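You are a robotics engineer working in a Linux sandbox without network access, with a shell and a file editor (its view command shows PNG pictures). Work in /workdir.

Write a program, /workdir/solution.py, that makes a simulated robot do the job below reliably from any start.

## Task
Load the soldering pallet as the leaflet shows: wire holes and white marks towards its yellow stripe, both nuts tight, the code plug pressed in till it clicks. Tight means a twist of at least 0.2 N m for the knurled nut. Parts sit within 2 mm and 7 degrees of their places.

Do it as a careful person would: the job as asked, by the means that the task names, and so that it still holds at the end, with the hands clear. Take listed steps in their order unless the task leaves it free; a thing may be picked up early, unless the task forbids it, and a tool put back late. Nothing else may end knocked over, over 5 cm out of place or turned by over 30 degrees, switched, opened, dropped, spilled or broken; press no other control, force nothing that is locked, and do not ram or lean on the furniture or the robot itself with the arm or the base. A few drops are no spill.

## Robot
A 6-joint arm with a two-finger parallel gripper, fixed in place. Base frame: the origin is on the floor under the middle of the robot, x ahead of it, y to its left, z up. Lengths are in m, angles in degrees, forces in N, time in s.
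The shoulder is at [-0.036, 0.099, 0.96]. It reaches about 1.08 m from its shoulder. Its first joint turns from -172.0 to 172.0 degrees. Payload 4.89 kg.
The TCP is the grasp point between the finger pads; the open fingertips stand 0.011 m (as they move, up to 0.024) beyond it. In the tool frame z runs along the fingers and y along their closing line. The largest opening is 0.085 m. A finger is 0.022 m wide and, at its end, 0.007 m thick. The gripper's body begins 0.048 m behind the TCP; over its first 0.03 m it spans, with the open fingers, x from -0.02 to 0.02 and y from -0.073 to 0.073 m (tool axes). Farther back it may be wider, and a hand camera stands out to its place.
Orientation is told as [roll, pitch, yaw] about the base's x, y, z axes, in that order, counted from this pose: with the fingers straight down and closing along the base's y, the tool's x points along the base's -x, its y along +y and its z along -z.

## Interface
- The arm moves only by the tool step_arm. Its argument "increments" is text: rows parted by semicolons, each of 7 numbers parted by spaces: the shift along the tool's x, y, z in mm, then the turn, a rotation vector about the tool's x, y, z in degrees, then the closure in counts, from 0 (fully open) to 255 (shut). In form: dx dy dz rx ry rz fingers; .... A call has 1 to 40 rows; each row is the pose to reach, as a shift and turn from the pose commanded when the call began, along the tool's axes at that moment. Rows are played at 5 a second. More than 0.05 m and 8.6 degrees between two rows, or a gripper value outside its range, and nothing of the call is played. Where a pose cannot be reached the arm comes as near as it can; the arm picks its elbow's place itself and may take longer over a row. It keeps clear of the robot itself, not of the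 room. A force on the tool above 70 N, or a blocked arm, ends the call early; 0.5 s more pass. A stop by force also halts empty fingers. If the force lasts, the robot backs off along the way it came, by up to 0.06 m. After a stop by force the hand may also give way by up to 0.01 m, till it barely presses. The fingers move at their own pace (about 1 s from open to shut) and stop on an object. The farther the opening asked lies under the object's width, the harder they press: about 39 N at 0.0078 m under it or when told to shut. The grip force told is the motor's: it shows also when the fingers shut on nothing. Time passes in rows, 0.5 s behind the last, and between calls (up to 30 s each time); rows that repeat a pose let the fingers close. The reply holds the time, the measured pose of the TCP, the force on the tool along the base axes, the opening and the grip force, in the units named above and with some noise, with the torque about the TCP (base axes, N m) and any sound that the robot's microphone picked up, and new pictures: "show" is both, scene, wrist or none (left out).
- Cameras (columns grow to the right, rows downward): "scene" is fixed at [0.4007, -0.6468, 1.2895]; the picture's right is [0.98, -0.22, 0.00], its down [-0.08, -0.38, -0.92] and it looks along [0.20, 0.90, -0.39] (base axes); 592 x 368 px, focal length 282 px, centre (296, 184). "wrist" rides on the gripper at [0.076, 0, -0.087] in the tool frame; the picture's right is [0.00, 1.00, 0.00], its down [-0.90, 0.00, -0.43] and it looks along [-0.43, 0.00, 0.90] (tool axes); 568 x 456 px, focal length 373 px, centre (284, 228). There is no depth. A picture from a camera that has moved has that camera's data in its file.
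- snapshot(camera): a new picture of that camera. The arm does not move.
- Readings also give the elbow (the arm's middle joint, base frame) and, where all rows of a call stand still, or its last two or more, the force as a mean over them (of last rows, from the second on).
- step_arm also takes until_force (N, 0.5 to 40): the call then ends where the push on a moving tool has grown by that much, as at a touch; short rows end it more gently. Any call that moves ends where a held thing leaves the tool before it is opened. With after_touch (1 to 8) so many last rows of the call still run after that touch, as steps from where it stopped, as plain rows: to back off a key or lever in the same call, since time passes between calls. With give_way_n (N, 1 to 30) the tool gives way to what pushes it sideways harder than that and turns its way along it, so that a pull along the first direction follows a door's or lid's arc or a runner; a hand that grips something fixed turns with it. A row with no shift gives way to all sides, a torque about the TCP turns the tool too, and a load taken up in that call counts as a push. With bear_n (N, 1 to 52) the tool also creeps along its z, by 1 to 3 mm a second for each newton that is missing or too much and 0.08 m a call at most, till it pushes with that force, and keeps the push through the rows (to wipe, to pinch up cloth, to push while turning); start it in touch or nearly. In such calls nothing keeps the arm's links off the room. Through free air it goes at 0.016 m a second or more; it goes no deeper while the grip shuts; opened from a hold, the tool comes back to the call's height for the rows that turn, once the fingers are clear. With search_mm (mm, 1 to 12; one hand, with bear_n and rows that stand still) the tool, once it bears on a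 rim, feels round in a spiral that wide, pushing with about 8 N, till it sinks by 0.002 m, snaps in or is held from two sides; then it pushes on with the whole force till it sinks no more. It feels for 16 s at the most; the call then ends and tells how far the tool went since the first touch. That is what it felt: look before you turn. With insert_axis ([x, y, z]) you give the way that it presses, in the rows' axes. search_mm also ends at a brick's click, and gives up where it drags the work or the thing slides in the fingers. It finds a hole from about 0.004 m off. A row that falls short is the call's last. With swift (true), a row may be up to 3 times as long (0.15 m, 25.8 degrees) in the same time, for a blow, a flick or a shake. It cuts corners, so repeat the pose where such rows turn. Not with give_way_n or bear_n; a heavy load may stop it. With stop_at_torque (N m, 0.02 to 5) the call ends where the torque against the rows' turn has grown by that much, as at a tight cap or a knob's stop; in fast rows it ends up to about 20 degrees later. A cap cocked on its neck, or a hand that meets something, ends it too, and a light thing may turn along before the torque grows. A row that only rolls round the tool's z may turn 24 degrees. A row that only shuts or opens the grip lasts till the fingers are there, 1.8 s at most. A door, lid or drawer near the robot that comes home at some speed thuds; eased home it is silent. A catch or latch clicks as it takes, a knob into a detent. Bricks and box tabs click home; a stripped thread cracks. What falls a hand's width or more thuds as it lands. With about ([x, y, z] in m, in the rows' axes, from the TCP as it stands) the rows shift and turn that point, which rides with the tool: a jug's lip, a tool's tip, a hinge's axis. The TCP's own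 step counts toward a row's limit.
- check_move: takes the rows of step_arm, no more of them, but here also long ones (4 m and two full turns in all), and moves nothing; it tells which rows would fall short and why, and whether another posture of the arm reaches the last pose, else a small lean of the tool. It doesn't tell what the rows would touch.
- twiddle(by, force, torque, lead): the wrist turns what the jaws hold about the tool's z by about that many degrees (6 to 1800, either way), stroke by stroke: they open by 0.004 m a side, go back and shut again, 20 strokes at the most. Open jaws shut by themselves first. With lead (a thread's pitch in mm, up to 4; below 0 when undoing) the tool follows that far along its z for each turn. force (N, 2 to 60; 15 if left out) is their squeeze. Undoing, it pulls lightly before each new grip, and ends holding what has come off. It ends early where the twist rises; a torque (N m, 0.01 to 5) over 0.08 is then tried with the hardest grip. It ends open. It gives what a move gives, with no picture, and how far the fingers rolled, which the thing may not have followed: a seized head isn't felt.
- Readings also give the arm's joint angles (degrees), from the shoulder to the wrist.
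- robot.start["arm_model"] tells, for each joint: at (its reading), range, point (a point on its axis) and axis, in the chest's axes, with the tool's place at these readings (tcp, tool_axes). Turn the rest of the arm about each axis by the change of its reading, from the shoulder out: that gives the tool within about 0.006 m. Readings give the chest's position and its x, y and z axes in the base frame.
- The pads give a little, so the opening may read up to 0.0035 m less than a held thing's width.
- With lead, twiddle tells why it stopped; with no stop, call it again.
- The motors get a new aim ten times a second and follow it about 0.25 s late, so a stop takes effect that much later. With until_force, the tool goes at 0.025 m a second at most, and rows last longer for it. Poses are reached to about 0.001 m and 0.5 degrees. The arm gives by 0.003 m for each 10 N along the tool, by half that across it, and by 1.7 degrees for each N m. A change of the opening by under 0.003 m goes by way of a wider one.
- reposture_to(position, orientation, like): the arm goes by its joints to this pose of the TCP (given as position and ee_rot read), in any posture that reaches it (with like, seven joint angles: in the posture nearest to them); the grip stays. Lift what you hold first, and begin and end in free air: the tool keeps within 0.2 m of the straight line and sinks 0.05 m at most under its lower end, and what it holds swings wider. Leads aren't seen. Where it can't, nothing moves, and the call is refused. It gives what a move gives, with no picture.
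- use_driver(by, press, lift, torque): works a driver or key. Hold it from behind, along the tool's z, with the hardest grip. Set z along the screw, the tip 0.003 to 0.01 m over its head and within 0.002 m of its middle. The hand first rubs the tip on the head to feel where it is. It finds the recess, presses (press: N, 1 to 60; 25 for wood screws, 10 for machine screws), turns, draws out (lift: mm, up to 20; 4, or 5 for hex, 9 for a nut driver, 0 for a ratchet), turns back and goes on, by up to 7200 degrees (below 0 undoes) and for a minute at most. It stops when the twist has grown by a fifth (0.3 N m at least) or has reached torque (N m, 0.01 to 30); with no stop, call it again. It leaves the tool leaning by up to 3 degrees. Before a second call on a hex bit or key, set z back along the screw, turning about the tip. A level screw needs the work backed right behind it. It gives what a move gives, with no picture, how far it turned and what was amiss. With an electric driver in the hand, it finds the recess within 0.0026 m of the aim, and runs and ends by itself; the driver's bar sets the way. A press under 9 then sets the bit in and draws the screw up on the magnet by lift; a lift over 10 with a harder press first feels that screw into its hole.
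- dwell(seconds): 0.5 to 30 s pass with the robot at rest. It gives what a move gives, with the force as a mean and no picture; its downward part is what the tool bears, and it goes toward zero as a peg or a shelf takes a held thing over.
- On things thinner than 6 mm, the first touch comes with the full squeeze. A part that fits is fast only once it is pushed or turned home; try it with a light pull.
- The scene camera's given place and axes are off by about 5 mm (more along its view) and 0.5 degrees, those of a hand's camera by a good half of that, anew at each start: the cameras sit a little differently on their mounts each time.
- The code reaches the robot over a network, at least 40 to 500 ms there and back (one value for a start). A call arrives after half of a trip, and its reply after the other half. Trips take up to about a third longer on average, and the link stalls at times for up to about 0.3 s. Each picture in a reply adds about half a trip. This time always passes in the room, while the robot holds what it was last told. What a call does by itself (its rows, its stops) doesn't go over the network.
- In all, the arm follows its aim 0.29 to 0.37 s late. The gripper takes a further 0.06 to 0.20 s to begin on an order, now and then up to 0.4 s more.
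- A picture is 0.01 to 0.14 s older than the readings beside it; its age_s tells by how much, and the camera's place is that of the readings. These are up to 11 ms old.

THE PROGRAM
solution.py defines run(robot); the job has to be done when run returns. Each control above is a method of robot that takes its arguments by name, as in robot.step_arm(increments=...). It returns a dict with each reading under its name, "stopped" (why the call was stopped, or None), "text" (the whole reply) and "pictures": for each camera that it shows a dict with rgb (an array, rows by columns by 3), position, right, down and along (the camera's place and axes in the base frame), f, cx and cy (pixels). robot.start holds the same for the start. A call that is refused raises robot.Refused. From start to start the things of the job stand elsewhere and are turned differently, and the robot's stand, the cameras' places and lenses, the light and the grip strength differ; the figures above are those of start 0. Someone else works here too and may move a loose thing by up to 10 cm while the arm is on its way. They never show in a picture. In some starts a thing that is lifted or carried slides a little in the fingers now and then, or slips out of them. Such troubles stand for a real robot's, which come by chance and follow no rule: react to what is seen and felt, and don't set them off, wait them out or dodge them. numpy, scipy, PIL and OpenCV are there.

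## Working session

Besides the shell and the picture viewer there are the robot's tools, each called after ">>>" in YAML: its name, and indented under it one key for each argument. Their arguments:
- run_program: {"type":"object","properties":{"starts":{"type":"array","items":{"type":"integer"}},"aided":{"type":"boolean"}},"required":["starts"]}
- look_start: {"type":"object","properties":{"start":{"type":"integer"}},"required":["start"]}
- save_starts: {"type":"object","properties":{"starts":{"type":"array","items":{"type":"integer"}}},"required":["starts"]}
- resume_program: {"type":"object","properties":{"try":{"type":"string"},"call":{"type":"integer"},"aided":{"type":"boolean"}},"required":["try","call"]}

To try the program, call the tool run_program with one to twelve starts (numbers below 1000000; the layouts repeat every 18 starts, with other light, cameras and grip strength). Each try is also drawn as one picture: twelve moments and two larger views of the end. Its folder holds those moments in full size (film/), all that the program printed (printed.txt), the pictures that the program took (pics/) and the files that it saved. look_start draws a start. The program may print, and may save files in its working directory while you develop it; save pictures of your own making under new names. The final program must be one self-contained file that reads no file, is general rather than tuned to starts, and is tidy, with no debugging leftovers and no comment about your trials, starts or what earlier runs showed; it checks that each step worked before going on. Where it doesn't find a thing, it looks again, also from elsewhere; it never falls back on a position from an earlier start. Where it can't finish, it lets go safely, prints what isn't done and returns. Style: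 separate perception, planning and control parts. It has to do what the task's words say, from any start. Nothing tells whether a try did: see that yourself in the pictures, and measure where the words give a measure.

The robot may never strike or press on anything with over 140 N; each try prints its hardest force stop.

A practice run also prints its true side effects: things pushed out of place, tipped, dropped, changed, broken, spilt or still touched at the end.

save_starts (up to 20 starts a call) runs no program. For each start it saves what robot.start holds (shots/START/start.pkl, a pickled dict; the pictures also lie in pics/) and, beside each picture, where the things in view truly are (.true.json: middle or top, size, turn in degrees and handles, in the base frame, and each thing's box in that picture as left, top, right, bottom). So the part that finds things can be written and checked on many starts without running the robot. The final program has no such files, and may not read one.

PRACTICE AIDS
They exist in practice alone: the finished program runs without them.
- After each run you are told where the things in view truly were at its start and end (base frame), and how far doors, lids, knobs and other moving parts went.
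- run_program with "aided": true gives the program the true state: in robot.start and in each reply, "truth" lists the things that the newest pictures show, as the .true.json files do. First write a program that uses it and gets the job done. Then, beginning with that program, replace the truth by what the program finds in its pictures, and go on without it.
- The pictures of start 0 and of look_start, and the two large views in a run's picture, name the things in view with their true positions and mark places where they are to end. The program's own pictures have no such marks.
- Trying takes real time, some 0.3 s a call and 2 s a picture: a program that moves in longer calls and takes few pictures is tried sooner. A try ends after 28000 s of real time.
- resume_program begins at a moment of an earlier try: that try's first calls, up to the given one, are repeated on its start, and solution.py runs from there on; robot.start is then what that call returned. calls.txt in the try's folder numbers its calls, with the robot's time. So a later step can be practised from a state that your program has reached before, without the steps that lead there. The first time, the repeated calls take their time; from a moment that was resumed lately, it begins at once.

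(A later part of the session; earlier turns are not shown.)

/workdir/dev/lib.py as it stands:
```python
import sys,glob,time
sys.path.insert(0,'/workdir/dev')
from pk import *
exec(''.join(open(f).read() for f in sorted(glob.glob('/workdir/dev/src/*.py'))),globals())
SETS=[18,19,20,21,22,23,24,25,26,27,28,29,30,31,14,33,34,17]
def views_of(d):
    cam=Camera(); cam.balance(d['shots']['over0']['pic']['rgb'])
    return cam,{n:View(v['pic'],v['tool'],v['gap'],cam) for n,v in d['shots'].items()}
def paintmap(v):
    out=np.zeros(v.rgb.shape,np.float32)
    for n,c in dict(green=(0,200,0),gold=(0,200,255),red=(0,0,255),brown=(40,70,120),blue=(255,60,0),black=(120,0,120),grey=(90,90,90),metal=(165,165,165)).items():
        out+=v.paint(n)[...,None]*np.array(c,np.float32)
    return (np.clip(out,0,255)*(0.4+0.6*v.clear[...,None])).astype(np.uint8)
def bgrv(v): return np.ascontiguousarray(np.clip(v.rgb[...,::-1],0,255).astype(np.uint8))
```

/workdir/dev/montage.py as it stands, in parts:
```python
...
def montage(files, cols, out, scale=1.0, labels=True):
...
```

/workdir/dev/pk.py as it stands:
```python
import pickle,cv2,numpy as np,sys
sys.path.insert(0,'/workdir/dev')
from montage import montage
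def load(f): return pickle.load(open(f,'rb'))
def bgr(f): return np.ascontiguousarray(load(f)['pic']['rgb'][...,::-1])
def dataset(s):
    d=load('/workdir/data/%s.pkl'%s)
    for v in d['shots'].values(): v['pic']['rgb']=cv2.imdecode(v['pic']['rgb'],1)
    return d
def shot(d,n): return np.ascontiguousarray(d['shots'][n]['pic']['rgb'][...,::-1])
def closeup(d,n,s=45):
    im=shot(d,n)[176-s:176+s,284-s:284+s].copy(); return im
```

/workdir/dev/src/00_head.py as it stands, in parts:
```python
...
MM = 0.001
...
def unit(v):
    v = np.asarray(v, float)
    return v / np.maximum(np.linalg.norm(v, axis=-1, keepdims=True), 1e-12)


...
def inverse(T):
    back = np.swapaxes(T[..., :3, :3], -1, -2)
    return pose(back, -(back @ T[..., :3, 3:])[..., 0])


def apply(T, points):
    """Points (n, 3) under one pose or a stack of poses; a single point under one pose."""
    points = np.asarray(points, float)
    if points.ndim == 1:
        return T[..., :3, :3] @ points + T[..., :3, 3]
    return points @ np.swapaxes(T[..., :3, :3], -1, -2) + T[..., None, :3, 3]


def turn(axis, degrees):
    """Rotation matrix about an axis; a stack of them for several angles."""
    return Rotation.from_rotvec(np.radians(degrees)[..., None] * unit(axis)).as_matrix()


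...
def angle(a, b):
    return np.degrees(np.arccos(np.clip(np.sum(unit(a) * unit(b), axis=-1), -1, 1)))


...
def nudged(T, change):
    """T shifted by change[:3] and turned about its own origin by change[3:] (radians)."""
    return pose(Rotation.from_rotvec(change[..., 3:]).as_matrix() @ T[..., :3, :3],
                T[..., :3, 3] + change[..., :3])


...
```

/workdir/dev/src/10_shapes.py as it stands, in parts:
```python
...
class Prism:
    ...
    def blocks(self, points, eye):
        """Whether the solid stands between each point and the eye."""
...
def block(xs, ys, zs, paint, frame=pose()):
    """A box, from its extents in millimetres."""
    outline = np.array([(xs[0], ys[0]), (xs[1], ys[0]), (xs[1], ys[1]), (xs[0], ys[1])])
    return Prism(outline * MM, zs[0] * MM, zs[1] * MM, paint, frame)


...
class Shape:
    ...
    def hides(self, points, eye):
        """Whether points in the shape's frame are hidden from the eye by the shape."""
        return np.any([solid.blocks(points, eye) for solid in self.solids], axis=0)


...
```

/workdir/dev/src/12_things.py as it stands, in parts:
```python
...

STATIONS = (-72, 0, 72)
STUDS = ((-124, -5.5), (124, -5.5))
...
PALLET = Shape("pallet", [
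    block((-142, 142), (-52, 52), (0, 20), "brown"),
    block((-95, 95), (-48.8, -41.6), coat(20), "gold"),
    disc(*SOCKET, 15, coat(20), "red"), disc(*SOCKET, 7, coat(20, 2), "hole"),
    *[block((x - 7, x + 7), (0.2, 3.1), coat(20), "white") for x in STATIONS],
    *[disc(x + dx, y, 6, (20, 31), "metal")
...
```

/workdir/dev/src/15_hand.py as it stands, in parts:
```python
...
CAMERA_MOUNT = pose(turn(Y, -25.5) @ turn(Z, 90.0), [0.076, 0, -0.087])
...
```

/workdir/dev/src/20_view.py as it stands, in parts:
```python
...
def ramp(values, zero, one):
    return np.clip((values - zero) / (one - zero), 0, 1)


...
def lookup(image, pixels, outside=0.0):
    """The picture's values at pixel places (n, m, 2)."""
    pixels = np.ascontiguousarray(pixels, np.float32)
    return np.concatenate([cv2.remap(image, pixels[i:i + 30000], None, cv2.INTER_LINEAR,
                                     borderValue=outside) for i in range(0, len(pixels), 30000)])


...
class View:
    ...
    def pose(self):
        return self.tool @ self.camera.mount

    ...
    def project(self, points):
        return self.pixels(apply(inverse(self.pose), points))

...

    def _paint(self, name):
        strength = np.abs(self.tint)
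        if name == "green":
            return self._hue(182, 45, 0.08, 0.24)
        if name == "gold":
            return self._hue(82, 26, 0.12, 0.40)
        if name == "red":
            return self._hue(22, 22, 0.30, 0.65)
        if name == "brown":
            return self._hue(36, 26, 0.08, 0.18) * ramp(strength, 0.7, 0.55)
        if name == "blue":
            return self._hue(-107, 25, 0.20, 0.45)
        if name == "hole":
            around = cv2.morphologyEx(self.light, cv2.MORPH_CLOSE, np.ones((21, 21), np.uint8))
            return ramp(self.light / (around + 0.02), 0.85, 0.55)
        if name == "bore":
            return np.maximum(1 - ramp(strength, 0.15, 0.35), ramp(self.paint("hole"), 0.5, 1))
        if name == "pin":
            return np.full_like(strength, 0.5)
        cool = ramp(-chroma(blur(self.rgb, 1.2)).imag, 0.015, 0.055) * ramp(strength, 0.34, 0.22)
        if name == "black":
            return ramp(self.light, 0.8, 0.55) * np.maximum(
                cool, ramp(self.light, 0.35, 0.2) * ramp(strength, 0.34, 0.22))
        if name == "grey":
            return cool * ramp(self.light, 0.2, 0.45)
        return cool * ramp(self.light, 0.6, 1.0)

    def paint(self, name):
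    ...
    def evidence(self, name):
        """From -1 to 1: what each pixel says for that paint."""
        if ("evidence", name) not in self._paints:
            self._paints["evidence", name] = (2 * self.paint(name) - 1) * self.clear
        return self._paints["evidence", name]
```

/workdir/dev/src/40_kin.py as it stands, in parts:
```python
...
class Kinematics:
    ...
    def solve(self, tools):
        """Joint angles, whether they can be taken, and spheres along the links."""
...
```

View /workdir/view/a.png

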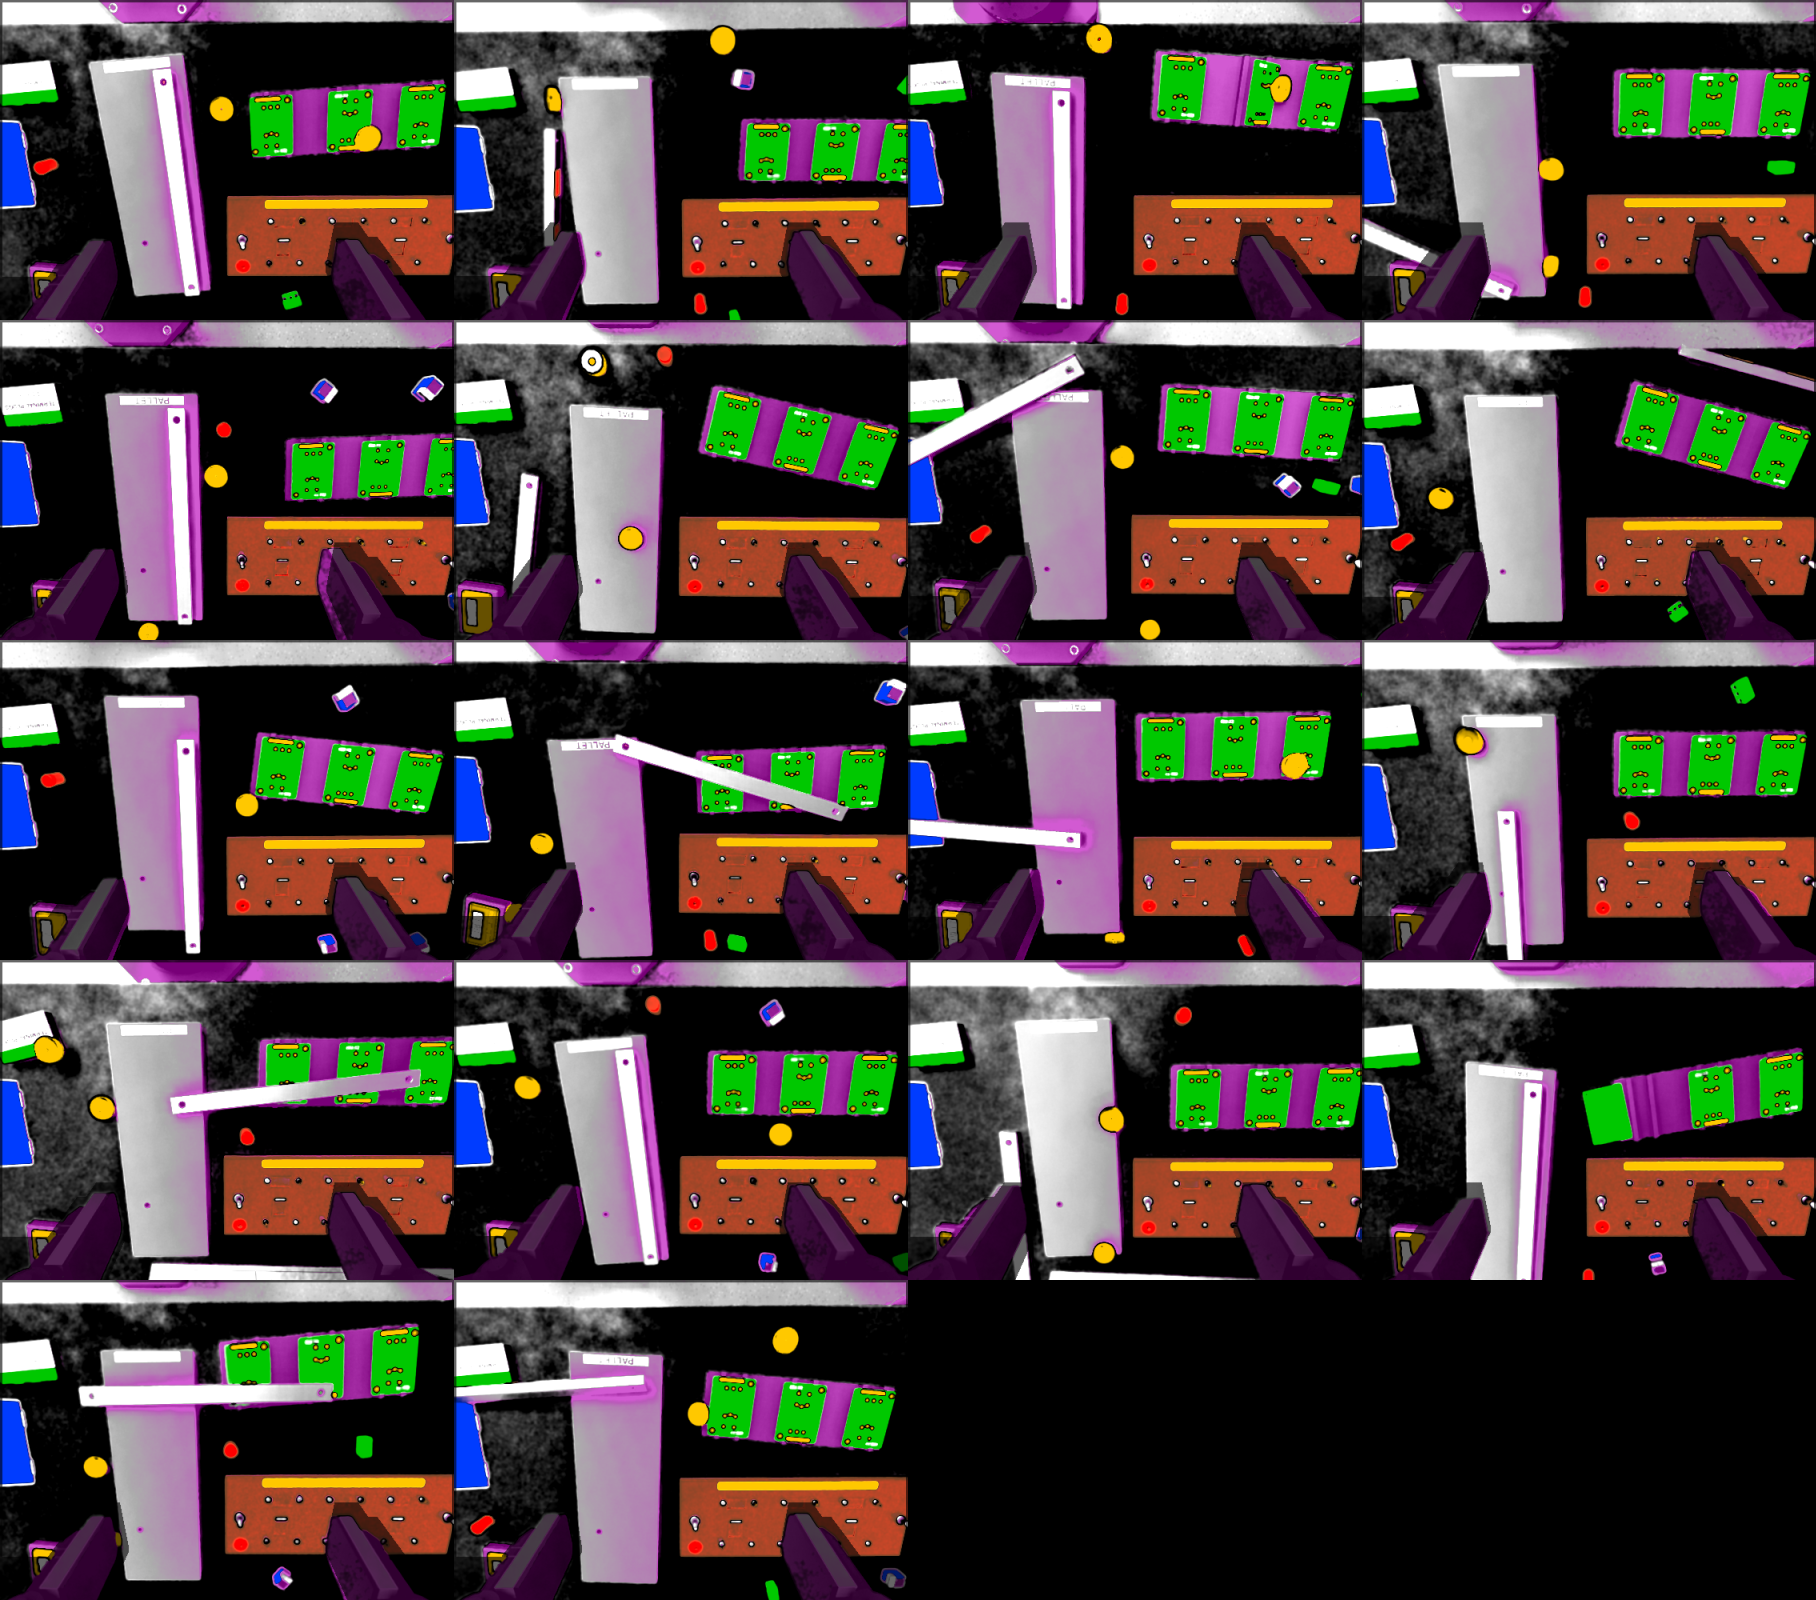

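```bash
cd /workdir && python3 - <<'E'
import re
p='dev/src/20_view.py'; s=open(p).read()
s=s.replace('''            around = cv2.morphologyEx(self.light, cv2.MORPH_CLOSE, np.ones((21, 21), np.uint8))
            return ramp(self.light / (around + 0.02), 0.85, 0.55)''','''            return ramp(self._contrast(cv2.MORPH_CLOSE, 10 * MM), 0.85, 0.55)''')
s=s.replace('''0.015, 0.055) * ramp(strength, 0.34, 0.22)''','''0.03, 0.07) * ramp(strength, 0.34, 0.22)''')
s=s.replace('''        return cool * ramp(self.light, 0.6, 1.0)
''','''        if name == "metal":
            ridge = ramp(self._contrast(cv2.MORPH_OPEN, 32 * MM), 1.05, 1.25)
            narrow = 1 - cv2.morphologyEx(cool, cv2.MORPH_OPEN, self._window(32 * MM))
            return cool * np.maximum(ridge, narrow) * ramp(self.light, 0.4, 0.7)
        return cool * ramp(self.light, 0.6, 1.0)
''')
s=s.replace('''    def _paint(self, name):''','''    def _window(self, size):
        reach = (self.eye[2] - TABLE - 0.015) / max(-self.pose[2, 2], 0.6)
        return np.ones((int(np.clip(size * self.f / reach, 3, 120)) | 1,) * 2, np.uint8)

    def _contrast(self, operation, size):
        """Brightness against what is left when details under that size are taken out."""
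        return self.light / (cv2.morphologyEx(self.light, operation, self._window(size)) + 0.02)

    def _paint(self, name):''')
open(p,'w').write(s)
p='dev/src/12_things.py'; s=open(p).read()
s=s.replace("STATIONS = (-72","TABLE = 0.74    # height of the table top, in metres\nSTATIONS = (-72")
s=s.replace('''    block((-142, 142), (-52, 52), (0, 20), "brown"),''','''    block((-142, 142), (-52, 52), (6, 20), "brown"),
    block((-142, 142), (-52, 52), (0, 6), "grey"),''')
open(p,'w').write(s)
E
cat > dev/src/25_fit.py <<'E'
# ---- Fitting a shape to pictures -----------------------------------------------------

def agreement(shape, poses, views, most=400):
    """For each pose: the area that looks as the shape would, less the area that doesn't.

    Also gives the whole area that the views would show of the shape."""
    spots, poses = shape.spots, poses.reshape(-1, 4, 4)
    stride = -(-len(spots.points) // most)
    kept = np.arange(len(spots.points)) % stride == 0
    points, normals = spots.points[kept].astype(np.float32), spots.normals[kept].astype(np.float32)
    areas, paints = stride * spots.areas[kept].astype(np.float32), spots.paints[kept]
    score, shown = np.zeros(len(poses)), np.zeros(len(poses))
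    for view in views:
        relative = (inverse(view.pose) @ poses).astype(np.float32)
        local = apply(relative, points)
        eyes = inverse(relative)[:, :3, 3].astype(np.float32)
        facing = eyes @ normals.T - np.sum(points * normals, axis=1)
        weights = np.maximum(facing, 0) * areas / np.maximum(local[..., 2], 0.05)
        pixels = view.pixels(local)
        for paint in np.unique(paints):
            mine = paints == paint
            score += np.sum(weights[:, mine] * lookup(view.evidence(paint), pixels[:, mine]), axis=1)
        shown += np.sum(weights * lookup(view.clear, pixels), axis=1)
    return score, shown


def climb(shape, poses, views, shift, spin, rounds=14, tries=24, freedom=(1, 1, 1, 1, 1, 1)):
    """Improves each pose by random steps that shrink. Gives the poses and their scores."""
    random = np.random.default_rng(0)
    centring = pose(position=shape.middle)
    poses = poses @ centring
    lengths = np.maximum(np.linalg.norm((shape.high - shape.low) * (1 - np.eye(3)), axis=1), 0.02)
    spins = np.radians(spin) * lengths.min() / lengths
    for size in np.geomspace(1, 0.08, rounds):
        steps = random.normal(size=(len(poses), tries, 6)) * size
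        steps *= random.random(steps.shape) < 0.6
        steps[:, 0] = 0
        steps[..., :3] *= shift
        steps[..., 3:] = (steps[..., 3:] * spins) @ np.swapaxes(poses[:, :3, :3], 1, 2)
        trials = nudged(np.repeat(poses, tries, axis=0), (steps * freedom).reshape(-1, 6))
        scores = merit(shape, trials @ inverse(centring), views).reshape(len(poses), tries)
        poses = trials.reshape(len(poses), tries, 4, 4)[np.arange(len(poses)), scores.argmax(axis=1)]
    return poses @ inverse(centring), scores.max(axis=1)


def merit(shape, poses, views):
    """Agreement with the views, less a penalty for reaching into the table."""
    score, shown = agreement(shape, poses, views)
    sunk = TABLE - 1.2 * MM - apply(poses.reshape(-1, 4, 4), shape.corners)[..., 2].min(axis=1)
    return score - shown * 0.04 * np.maximum(sunk / MM, 0)


@dataclass
class Matches:
    """Points on a shape's edges, each with the line in a picture that it should lie on."""
    view: View
    points: np.ndarray
    normals: np.ndarray
    offsets: np.ndarray
    weights: np.ndarray
    sought: int


def match_edges(shape, T, view, reach, screens=()):
    """Looks for the shape's visible edges within `reach` pixels of where they should be."""
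    edges, eye = shape.edges, apply(inverse(T), view.eye)
    facing = np.einsum("nkj,nj->nk", edges.normals, unit(eye - edges.points))
    outline = facing.min(axis=1) < 0.08
    bend = angle(edges.normals[:, 0], edges.normals[:, 1])
    crease = ~outline & (bend > 45)
    kept = (facing.max(axis=1) > 0.08) & (outline | crease | (bend < 1)) & (edges.paints != "pin")
    kept &= ~outline | (bend > 45) | (facing.min(axis=1) > -0.4)
    pixels = view.project(apply(T, edges.points))
    kept &= lookup(view.clear, pixels[None])[0] > 0.99
    kept[kept] = ~shape.hides(edges.points[kept], eye)
    for box in screens:
        kept[kept] = ~box.blocks(apply(T, edges.points[kept]), view.eye)
    if not kept.any():
        return None
    points, tangents, pixels = edges.points[kept], edges.tangents[kept], pixels[kept]
    along = unit(view.project(apply(T, points + 1e-4 * tangents)) - pixels)
    turned = np.where(facing[kept, 0] >= facing[kept, 1], 1, -1) * np.where(bend[kept] < 1, 0, 1)
    normals = along[:, ::-1] * [-1, 1] * np.where(turned < 0, -1, 1)[:, None]

    steps = np.arange(-reach - 2, reach + 2.1, 0.5)
    lines = pixels[:, None] + steps[:, None] * normals[:, None]
    profile = np.mean([lookup(view.rgb, lines + shift * along[:, None]) for shift in (-1, 0, 1)], axis=0)
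    change = np.linalg.norm(profile[:, 6:-2] - profile[:, 2:-6], axis=-1)
    inside = np.zeros(lines.shape[:2])
    for paint in np.unique(edges.paints[kept]):
        mine = edges.paints[kept] == paint
        inside[mine] = lookup(view.paint(paint), lines[mine])
    leaving = np.where(crease[kept, None], 0.3 * inside[:, :-8] * inside[:, 8:],
                       np.clip(inside[:, :-8] - inside[:, 8:], 0, 1))
    steps = steps[4:-4]
    peaks = (change == ndimage.maximum_filter1d(change, 3, axis=1)) & (np.abs(steps) < reach)
    strength = peaks * change / (change + 25) * (0.15 + leaving)
    best = np.argmax(strength * np.exp(-0.5 * (steps / reach) ** 2), axis=1).clip(1, len(steps) - 2)
    rows = np.arange(len(best))
    before, at, after = (change[rows, best + i] for i in (-1, 0, 1))
    shift = steps[best] + 0.25 * np.clip((after - before) / (2 * at - before - after + 1e-6), -1, 1)
    return Matches(view, points, normals, np.sum(pixels * normals, axis=1) + shift,
                   strength[rows, best], len(points))


def edge_errors(T, matches):
    """Pixel errors, and their change with the pose and with the camera's mount."""
    view, world = matches.view, apply(T, matches.points)
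    local = apply(inverse(view.pose), world)
    errors = matches.offsets - np.sum(view.pixels(local) * matches.normals, axis=1)
    slope = np.c_[matches.normals, -np.sum(matches.normals * local[:, :2], axis=1) / local[:, 2]]
    slope *= view.f / local[:, 2:]
    outer = slope @ view.pose[:3, :3].T
    return errors, np.c_[outer, np.cross(world - T[:3, 3], outer), -slope, -np.cross(local, slope)]


@dataclass
class Fit:
    """A pose, with the share of edges and of area that bear it out."""
    pose: np.ndarray
    edges: float
    area: float


FREE = (0.02, 0.02, 0.02, 30, 30, 30)
STANDING = (0.02, 0.02, 1e-6, 1e-3, 1e-3, 30)


def refine(shape, T, views, spread=FREE, screens=(), reaches=(5, 3, 2), calibrate=False):
    """Lays the shape's edges onto those in the views.

    `spread` is how far the pose may be off (x, y, z, and degrees about them). With
    `calibrate`, the camera's mount is corrected as well."""
    spread = np.r_[spread[:3], np.radians(spread[3:]),
                   [0.004] * 3 + [0.01] * 3 if calibrate else [1e-9] * 6]
    moved, support = np.zeros(12), 0.0
    for reach in reaches:
        found = [m for m in (match_edges(shape, T, view, reach, screens) for view in views) if m]
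        if not found:
            break
        trust = np.concatenate([m.weights for m in found])
        for scale in (0.6 * reach, 0.4 * reach, 0.3 * reach, 0.25 * reach):
            errors, slopes = map(np.concatenate, zip(*[edge_errors(T, m) for m in found]))
            weights = trust / (1 + (errors / scale) ** 2) ** 2
            slopes = slopes * spread
            step = np.linalg.solve(slopes.T @ (weights[:, None] * slopes) + np.eye(12),
                                   slopes.T @ (weights * errors) - moved)
            moved += step
            step *= spread
            T = nudged(T, step[:6])
            if calibrate:
                views[0].camera.mount = views[0].camera.mount @ nudged(pose(), step[6:])
        support = np.mean((np.abs(errors) < 1) & (trust > 0.06))
    score, shown = agreement(shape, T, views, most=4000)
    return Fit(T, support, score[0] / max(shown[0], 1e-9))


E
cat >> dev/lib.py <<'E'
def draw(v,shape,T,scale=1,crop=None,col=(255,0,255),im=None,matches=False):
    if im is None:
        im=bgrv(v)
        if scale!=1: im=cv2.resize(im,None,fx=scale,fy=scale,interpolation=cv2.INTER_CUBIC)
    m=match_edges(shape,T,v,2)
    if m:
        px=v.project(apply(T,m.points))
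        for p in px:
            q=((p+.5)*scale-.5)
            cv2.circle(im,(int(round(q[0]*8)),int(round(q[1]*8))),6,col,-1,cv2.LINE_AA,3)
    if crop:
        c=np.round((v.project(apply(T,shape.middle))+.5)*scale).astype(int); s=int(crop*scale)
        im=cv2.copyMakeBorder(im,s,s,s,s,0); c=np.clip(c,0,np.array(im.shape[1::-1])-2*s); im=im[c[1]:c[1]+2*s,c[0]:c[0]+2*s]
    return im
def tr(d,name): return [t for t in d['truth'] if t['name']==name]
def yawof(T): return np.degrees(np.arctan2(T[1,0],T[0,0]))
E
cat > dev/t_cal.py <<'E'
from lib import *
import pickle
out={}
for s in SETS:
    d=dataset(s); cam,V=views_of(d); t0=time.time()
    T=pose(turn(Z,-90.),np.r_[d['P'][:2],TABLE])
    vs=[V[n] for n in V if n.startswith('cal')]
    T,_=climb(PALLET,T[None],vs,0.003,2,freedom=(1,1,0,0,0,1)); T=T[0]
    f=refine(PALLET,T,vs,STANDING,reaches=(12,8,5,3,2),calibrate=True)
    m=cam.mount.copy(); dm=inverse(CAMERA_MOUNT)@m
    f2=refine(PALLET,f.pose,vs,(.02,.02,.02,1e-3,1e-3,30),reaches=(2,2),calibrate=True)
    dz=f2.pose[2,3]-TABLE; cam.mount=m
    per=[ (refine(PALLET,f.pose,[v],STANDING,reaches=(2,)).pose[:2,3]-f.pose[:2,3])*1000 for v in vs]
    t=tr(d,'soldering pallet')
    print(s,(f.pose[:2,3]*1000).round(2),round(yawof(f.pose),2),t[0]['centre'][:2] if t else None,'e%.2f a%.2f'%(f.edges,f.area),(dm[:3,3]*1000).round(1),Rotation.from_matrix(dm[:3,:3]).as_rotvec(degrees=True).round(2),'dz %.2f'%(dz*1000),'per %.2f'%np.abs(per).max(),'%.1fs'%(time.time()-t0))
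    out[s]=(m,f.pose)
pickle.dump(out,open('/workdir/data/cal.pkl','wb'))
montage([draw(v,PALLET,f.pose,2)[:640] for v in vs[:4]],2,'/workdir/view/a.png',0.85)
E
cd dev && python3 t_cal.py
```

```text
18 [625.15 385.01] -90.0 [0.625, 0.385] e0.79 a0.80 [ 1.3 -2.3  4. ] [ 0.27 -0.09  0.14] dz -0.44 per 0.22 1.0s
19 [725.11 384.84] -89.97 [0.725, 0.385] e0.74 a0.77 [-1.9 -1.7 -3.2] [-0.21  0.03  0.31] dz -0.00 per 0.12 0.6s
20 [525.08 484.83] -89.96 [0.525, 0.485] e0.78 a0.80 [ 0.5 -2.9 -0.4] [-0.07 -0.06  0.01] dz 0.46 per 0.19 0.5s
21 [624.91 434.9 ] -90.05 [0.625, 0.435] e0.76 a0.79 [-0.9 -2.5 -1.1] [ 0.11 -0.08  0.01] dz -0.29 per 0.34 0.5s
22 [625.14 434.98] -89.86 [0.625, 0.435] e0.80 a0.80 [ 4.1 -0.8 -5.3] [-0.11  0.01 -0.01] dz -0.01 per 0.14 0.5s
23 [675.2  334.94] -90.01 [0.675, 0.335] e0.79 a0.80 [ 0.2 -1.6 -0.2] [ 0.13 -0.13 -0.23] dz -0.45 per 0.14 0.5s
24 [575.16 434.93] -90.28 [0.575, 0.435] e0.80 a0.80 [ 1.2 -3.6 -2.9] [-0.22 -0.18 -0.08] dz -0.35 per 0.20 0.5s
25 [725.1  334.87] -89.98 [0.725, 0.335] e0.79 a0.79 [ 1.2 -1.4 -5.4] [-0.06 -0.05  0.05] dz -0.25 per 0.24 0.5s
26 [725.03 484.9 ] -89.95 [0.725, 0.485] e0.81 a0.80 [-1.3 -4.  -2.4] [-0.14  0.04  0.28] dz 0.25 per 0.18 0.5s
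27 [575.12 435.01] -89.84 [0.575, 0.435] e0.81 a0.82 [-1.1 -0.6 -3.2] [ 0.01  0.06 -0.42] dz -0.38 per 0.25 0.5s
28 [625.01 435.14] -89.97 [0.625, 0.435] e0.82 a0.82 [-4.4 -0.5 -2. ] [-0.02 -0.02 -0.05] dz 0.25 per 0.22 0.5s
29 [675.2  334.93] -89.78 [0.675, 0.335] e0.77 a0.78 [-2.5 -0.7  1.5] [-0.14  0.04  0.12] dz -0.14 per 0.23 0.5s
30 [575.08 284.99] -89.87 [0.575, 0.285] e0.80 a0.80 [ 1.5 -1.6  0.7] [-0.29 -0.26  0.07] dz -0.07 per 0.17 0.5s
31 [625.12 384.82] -90.1 [0.625, 0.385] e0.73 a0.77 [-0.9  0.3 -4.4] [-0.27 -0.14 -0.08] dz 0.31 per 0.21 0.5s
14 [675.1  284.93] -89.93 [0.675, 0.285] e0.78 a0.78 [1.3 1.7 2.6] [-0.2   0.08  0.09] dz -0.30 per 0.16 0.5s
33 [675.04 334.85] -89.89 [0.675, 0.335] e0.76 a0.78 [-0.5 -3.8 -0.7] [-0.19  0.16 -0.02] dz -0.17 per 0.11 0.5s
34 [675.13 384.98] -89.92 [0.675, 0.385] e0.73 a0.77 [ 2.7 -2.   0.5] [ 0.08 -0.22 -0.11] dz -0.34 per 0.20 0.6s
17 [725.01 434.9 ] -89.9 [0.725, 0.435] e0.78 a0.80 [ 0.8 -2.7  1.7] [-0.45  0.24  0.03] dz 0.37 per 0.22 0.5s
```

View /workdir/view/a.png

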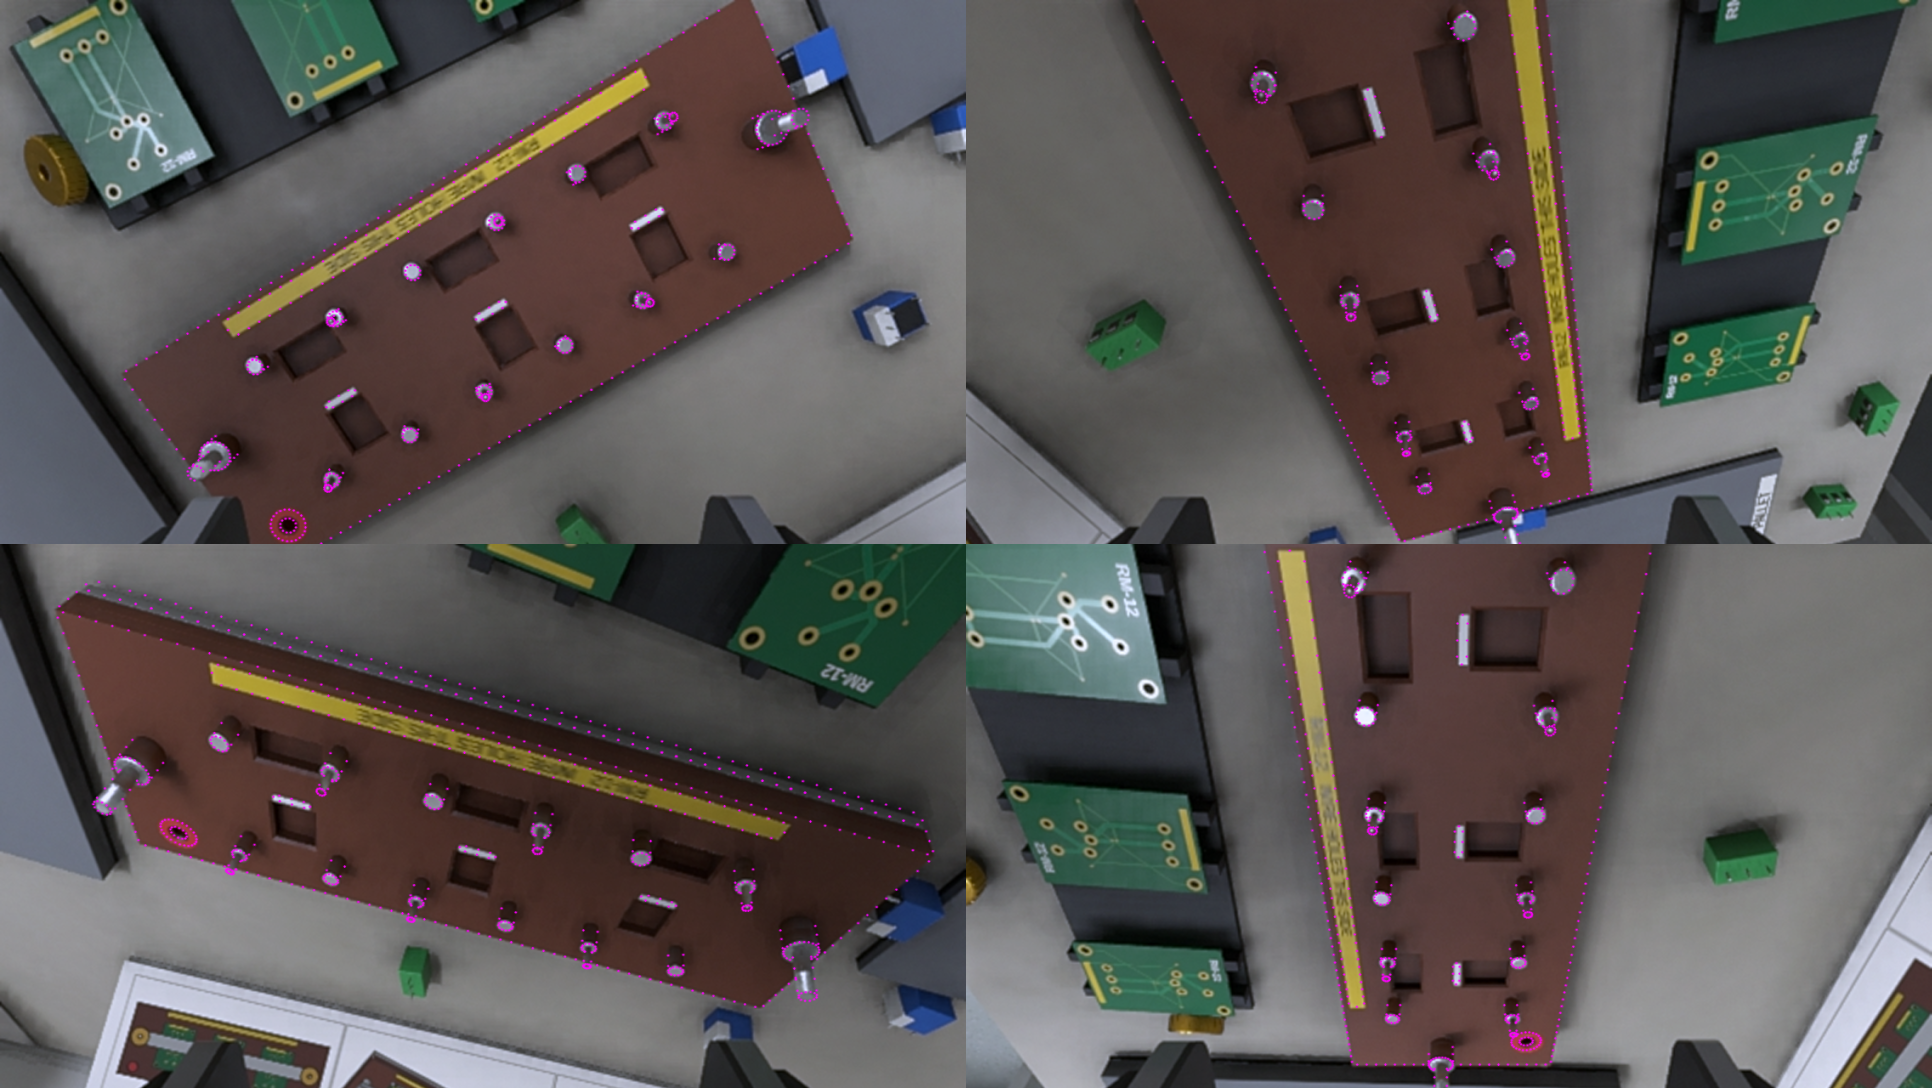

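```bash
cd /workdir/dev && cat >> lib.py <<'E'
def rectify(v,T,origin,ex,ey,w,h,res=0.2):
    """plane patch in part frame (mm)"""
    u,vv=np.meshgrid(np.arange(w/res+1)*res,np.arange(h/res+1)*res)
    P=(np.array(origin)+u[...,None]*np.array(ex)+vv[...,None]*np.array(ey))*MM
    px=v.project(apply(T,P.reshape(-1,3))).reshape(u.shape+(2,))
    return lookup(v.rgb,px),lookup(v.clear,px)
def grid(im,x0,y0,res,step=5,flip=False):
    im=np.ascontiguousarray(np.clip(im[...,::-1],0,255).astype(np.uint8))
    for x in np.arange(np.ceil(x0/step)*step,x0+im.shape[1]*res,step):
        c=int(round((x-x0)/res)); cv2.line(im,(c,0),(c,6),(0,255,255),1); cv2.putText(im,'%d'%x,(c-8,18),0,.35,(0,255,255))
    for y in np.arange(np.ceil(y0/step)*step,y0+im.shape[0]*res,step):
        c=int(round((y-y0)/res)); cv2.line(im,(0,c),(6,c),(0,255,255),1); cv2.putText(im,'%d'%y,(8,c+4),0,.35,(0,255,255))
    return im
E
cat > t_cal.py <<'E'
from lib import *
import pickle
out={}; acc={}
for s in SETS:
    d=dataset(s); cam,V=views_of(d); t0=time.time()
    T=pose(turn(Z,-90.),np.r_[d['P'][:2],TABLE])
    vs=[V[n] for n in V if n.startswith('cal') or n.startswith('surv') or n=='over0']
    T,_=climb(PALLET,T[None],vs,0.003,2,freedom=(1,1,0,0,0,1)); T=T[0]
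    f=refine(PALLET,T,vs,STANDING,reaches=(12,8,5,3,2),calibrate=True)
    m=cam.mount.copy(); dm=inverse(CAMERA_MOUNT)@m
    per=[ yawof(refine(PALLET,f.pose,[v],STANDING,reaches=(2,)).pose)+90 for v in vs if 0]
    print(s,(f.pose[:2,3]*1000).round(2),round(yawof(f.pose),2),'e%.2f a%.2f'%(f.edges,f.area),(dm[:3,3]*1000).round(1),Rotation.from_matrix(dm[:3,:3]).as_rotvec(degrees=True).round(2),np.round(per,2),'%.1fs'%(time.time()-t0))
    out[s]=(m,f.pose)
    for n in V:
        if n.startswith('cal'):
            Tn=refine(PALLET,f.pose,[V[n]],STANDING,reaches=(2,)).pose
            for z in (20,31,32.6):
                im,w=rectify(V[n],Tn,(-145,-55,z),X,Y,290,110,0.15)
                a=acc.setdefault(z,[0,0]); a[0]=a[0]+im*w[...,None]; a[1]=a[1]+w[...,None]
pickle.dump(out,open('/workdir/data/cal.pkl','wb'))
pickle.dump({z:a[0]/a[1] for z,a in acc.items()},open('/workdir/data/pal_tex.pkl','wb'))
montage([grid(acc[z][0]/acc[z][1]*1.5,-145,-55,0.15,10) for z in (20,31)],1,'/workdir/view/a.png',1)
E
python3 t_cal.py
```

```text
18 [625.16 384.96] -90.0 e0.80 a0.79 [ 1.4 -2.7  4. ] [ 0.17 -0.1   0.14] [] 2.2s
19 [725.11 384.88] -89.98 e0.75 a0.74 [-2.2 -1.7 -3.2] [-0.19  0.09  0.34] [] 1.5s
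20 [525.08 484.91] -89.97 e0.81 a0.79 [ 0.3 -2.  -0.4] [ 0.13 -0.02  0.02] [] 1.5s
21 [624.94 434.92] -90.03 e0.78 a0.77 [-1.  -2.3 -1. ] [ 0.16 -0.07 -0.02] [] 1.6s
22 [625.14 434.96] -90.01 e0.83 a0.78 [ 4.3 -0.5 -5.4] [-0.04 -0.06  0.11] [] 1.3s
23 [675.19 334.93] -90.0 e0.82 a0.78 [ 0.4 -2.  -0.1] [ 0.03 -0.17 -0.27] [] 1.2s
24 [575.17 434.94] -90.01 e0.82 a0.79 [ 0.2 -3.7 -2.9] [-0.24  0.09 -0.29] [] 1.2s
25 [725.12 334.88] -89.99 e0.81 a0.76 [ 1.2 -1.5 -5.3] [-0.08 -0.05  0.05] [] 1.2s
26 [725.05 484.95] -90.02 e0.82 a0.77 [-1.3 -3.4 -2.3] [0.   0.02 0.35] [] 1.2s
27 [575.1  435.02] -90.01 e0.83 a0.79 [-0.7 -0.6 -3.2] [ 0.02 -0.05 -0.29] [] 1.2s
28 [625.05 435.09] -90.01 e0.84 a0.78 [-4.3 -0.  -1.7] [ 0.11 -0.06 -0.04] [] 1.2s
29 [675.18 334.93] -90.02 e0.78 a0.76 [-2.4 -0.4  1.6] [-0.08 -0.04  0.34] [] 1.2s
30 [575.09 284.91] -90.03 e0.81 a0.79 [ 2.  -1.6  0.9] [-0.29 -0.37  0.18] [] 1.2s
31 [625.12 384.85] -90.01 e0.74 a0.74 [-1.3  0.7 -4.4] [-0.18 -0.03 -0.13] [] 1.2s
14 [675.12 284.96] -90.01 e0.80 a0.76 [1.6 2.1 2.6] [-0.09 -0.01  0.13] [] 1.2s
33 [675.07 334.85] -90.06 e0.78 a0.76 [-0.2 -3.5 -0.6] [-0.14  0.06  0.13] [] 1.2s
34 [675.15 384.95] -89.93 e0.74 a0.74 [ 2.7 -1.7  0.7] [ 0.16 -0.21 -0.09] [] 1.6s
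17 [725.03 434.9 ] -90.01 e0.80 a0.77 [ 1.2 -2.   1.8] [-0.27  0.13  0.08] [] 1.5s
```

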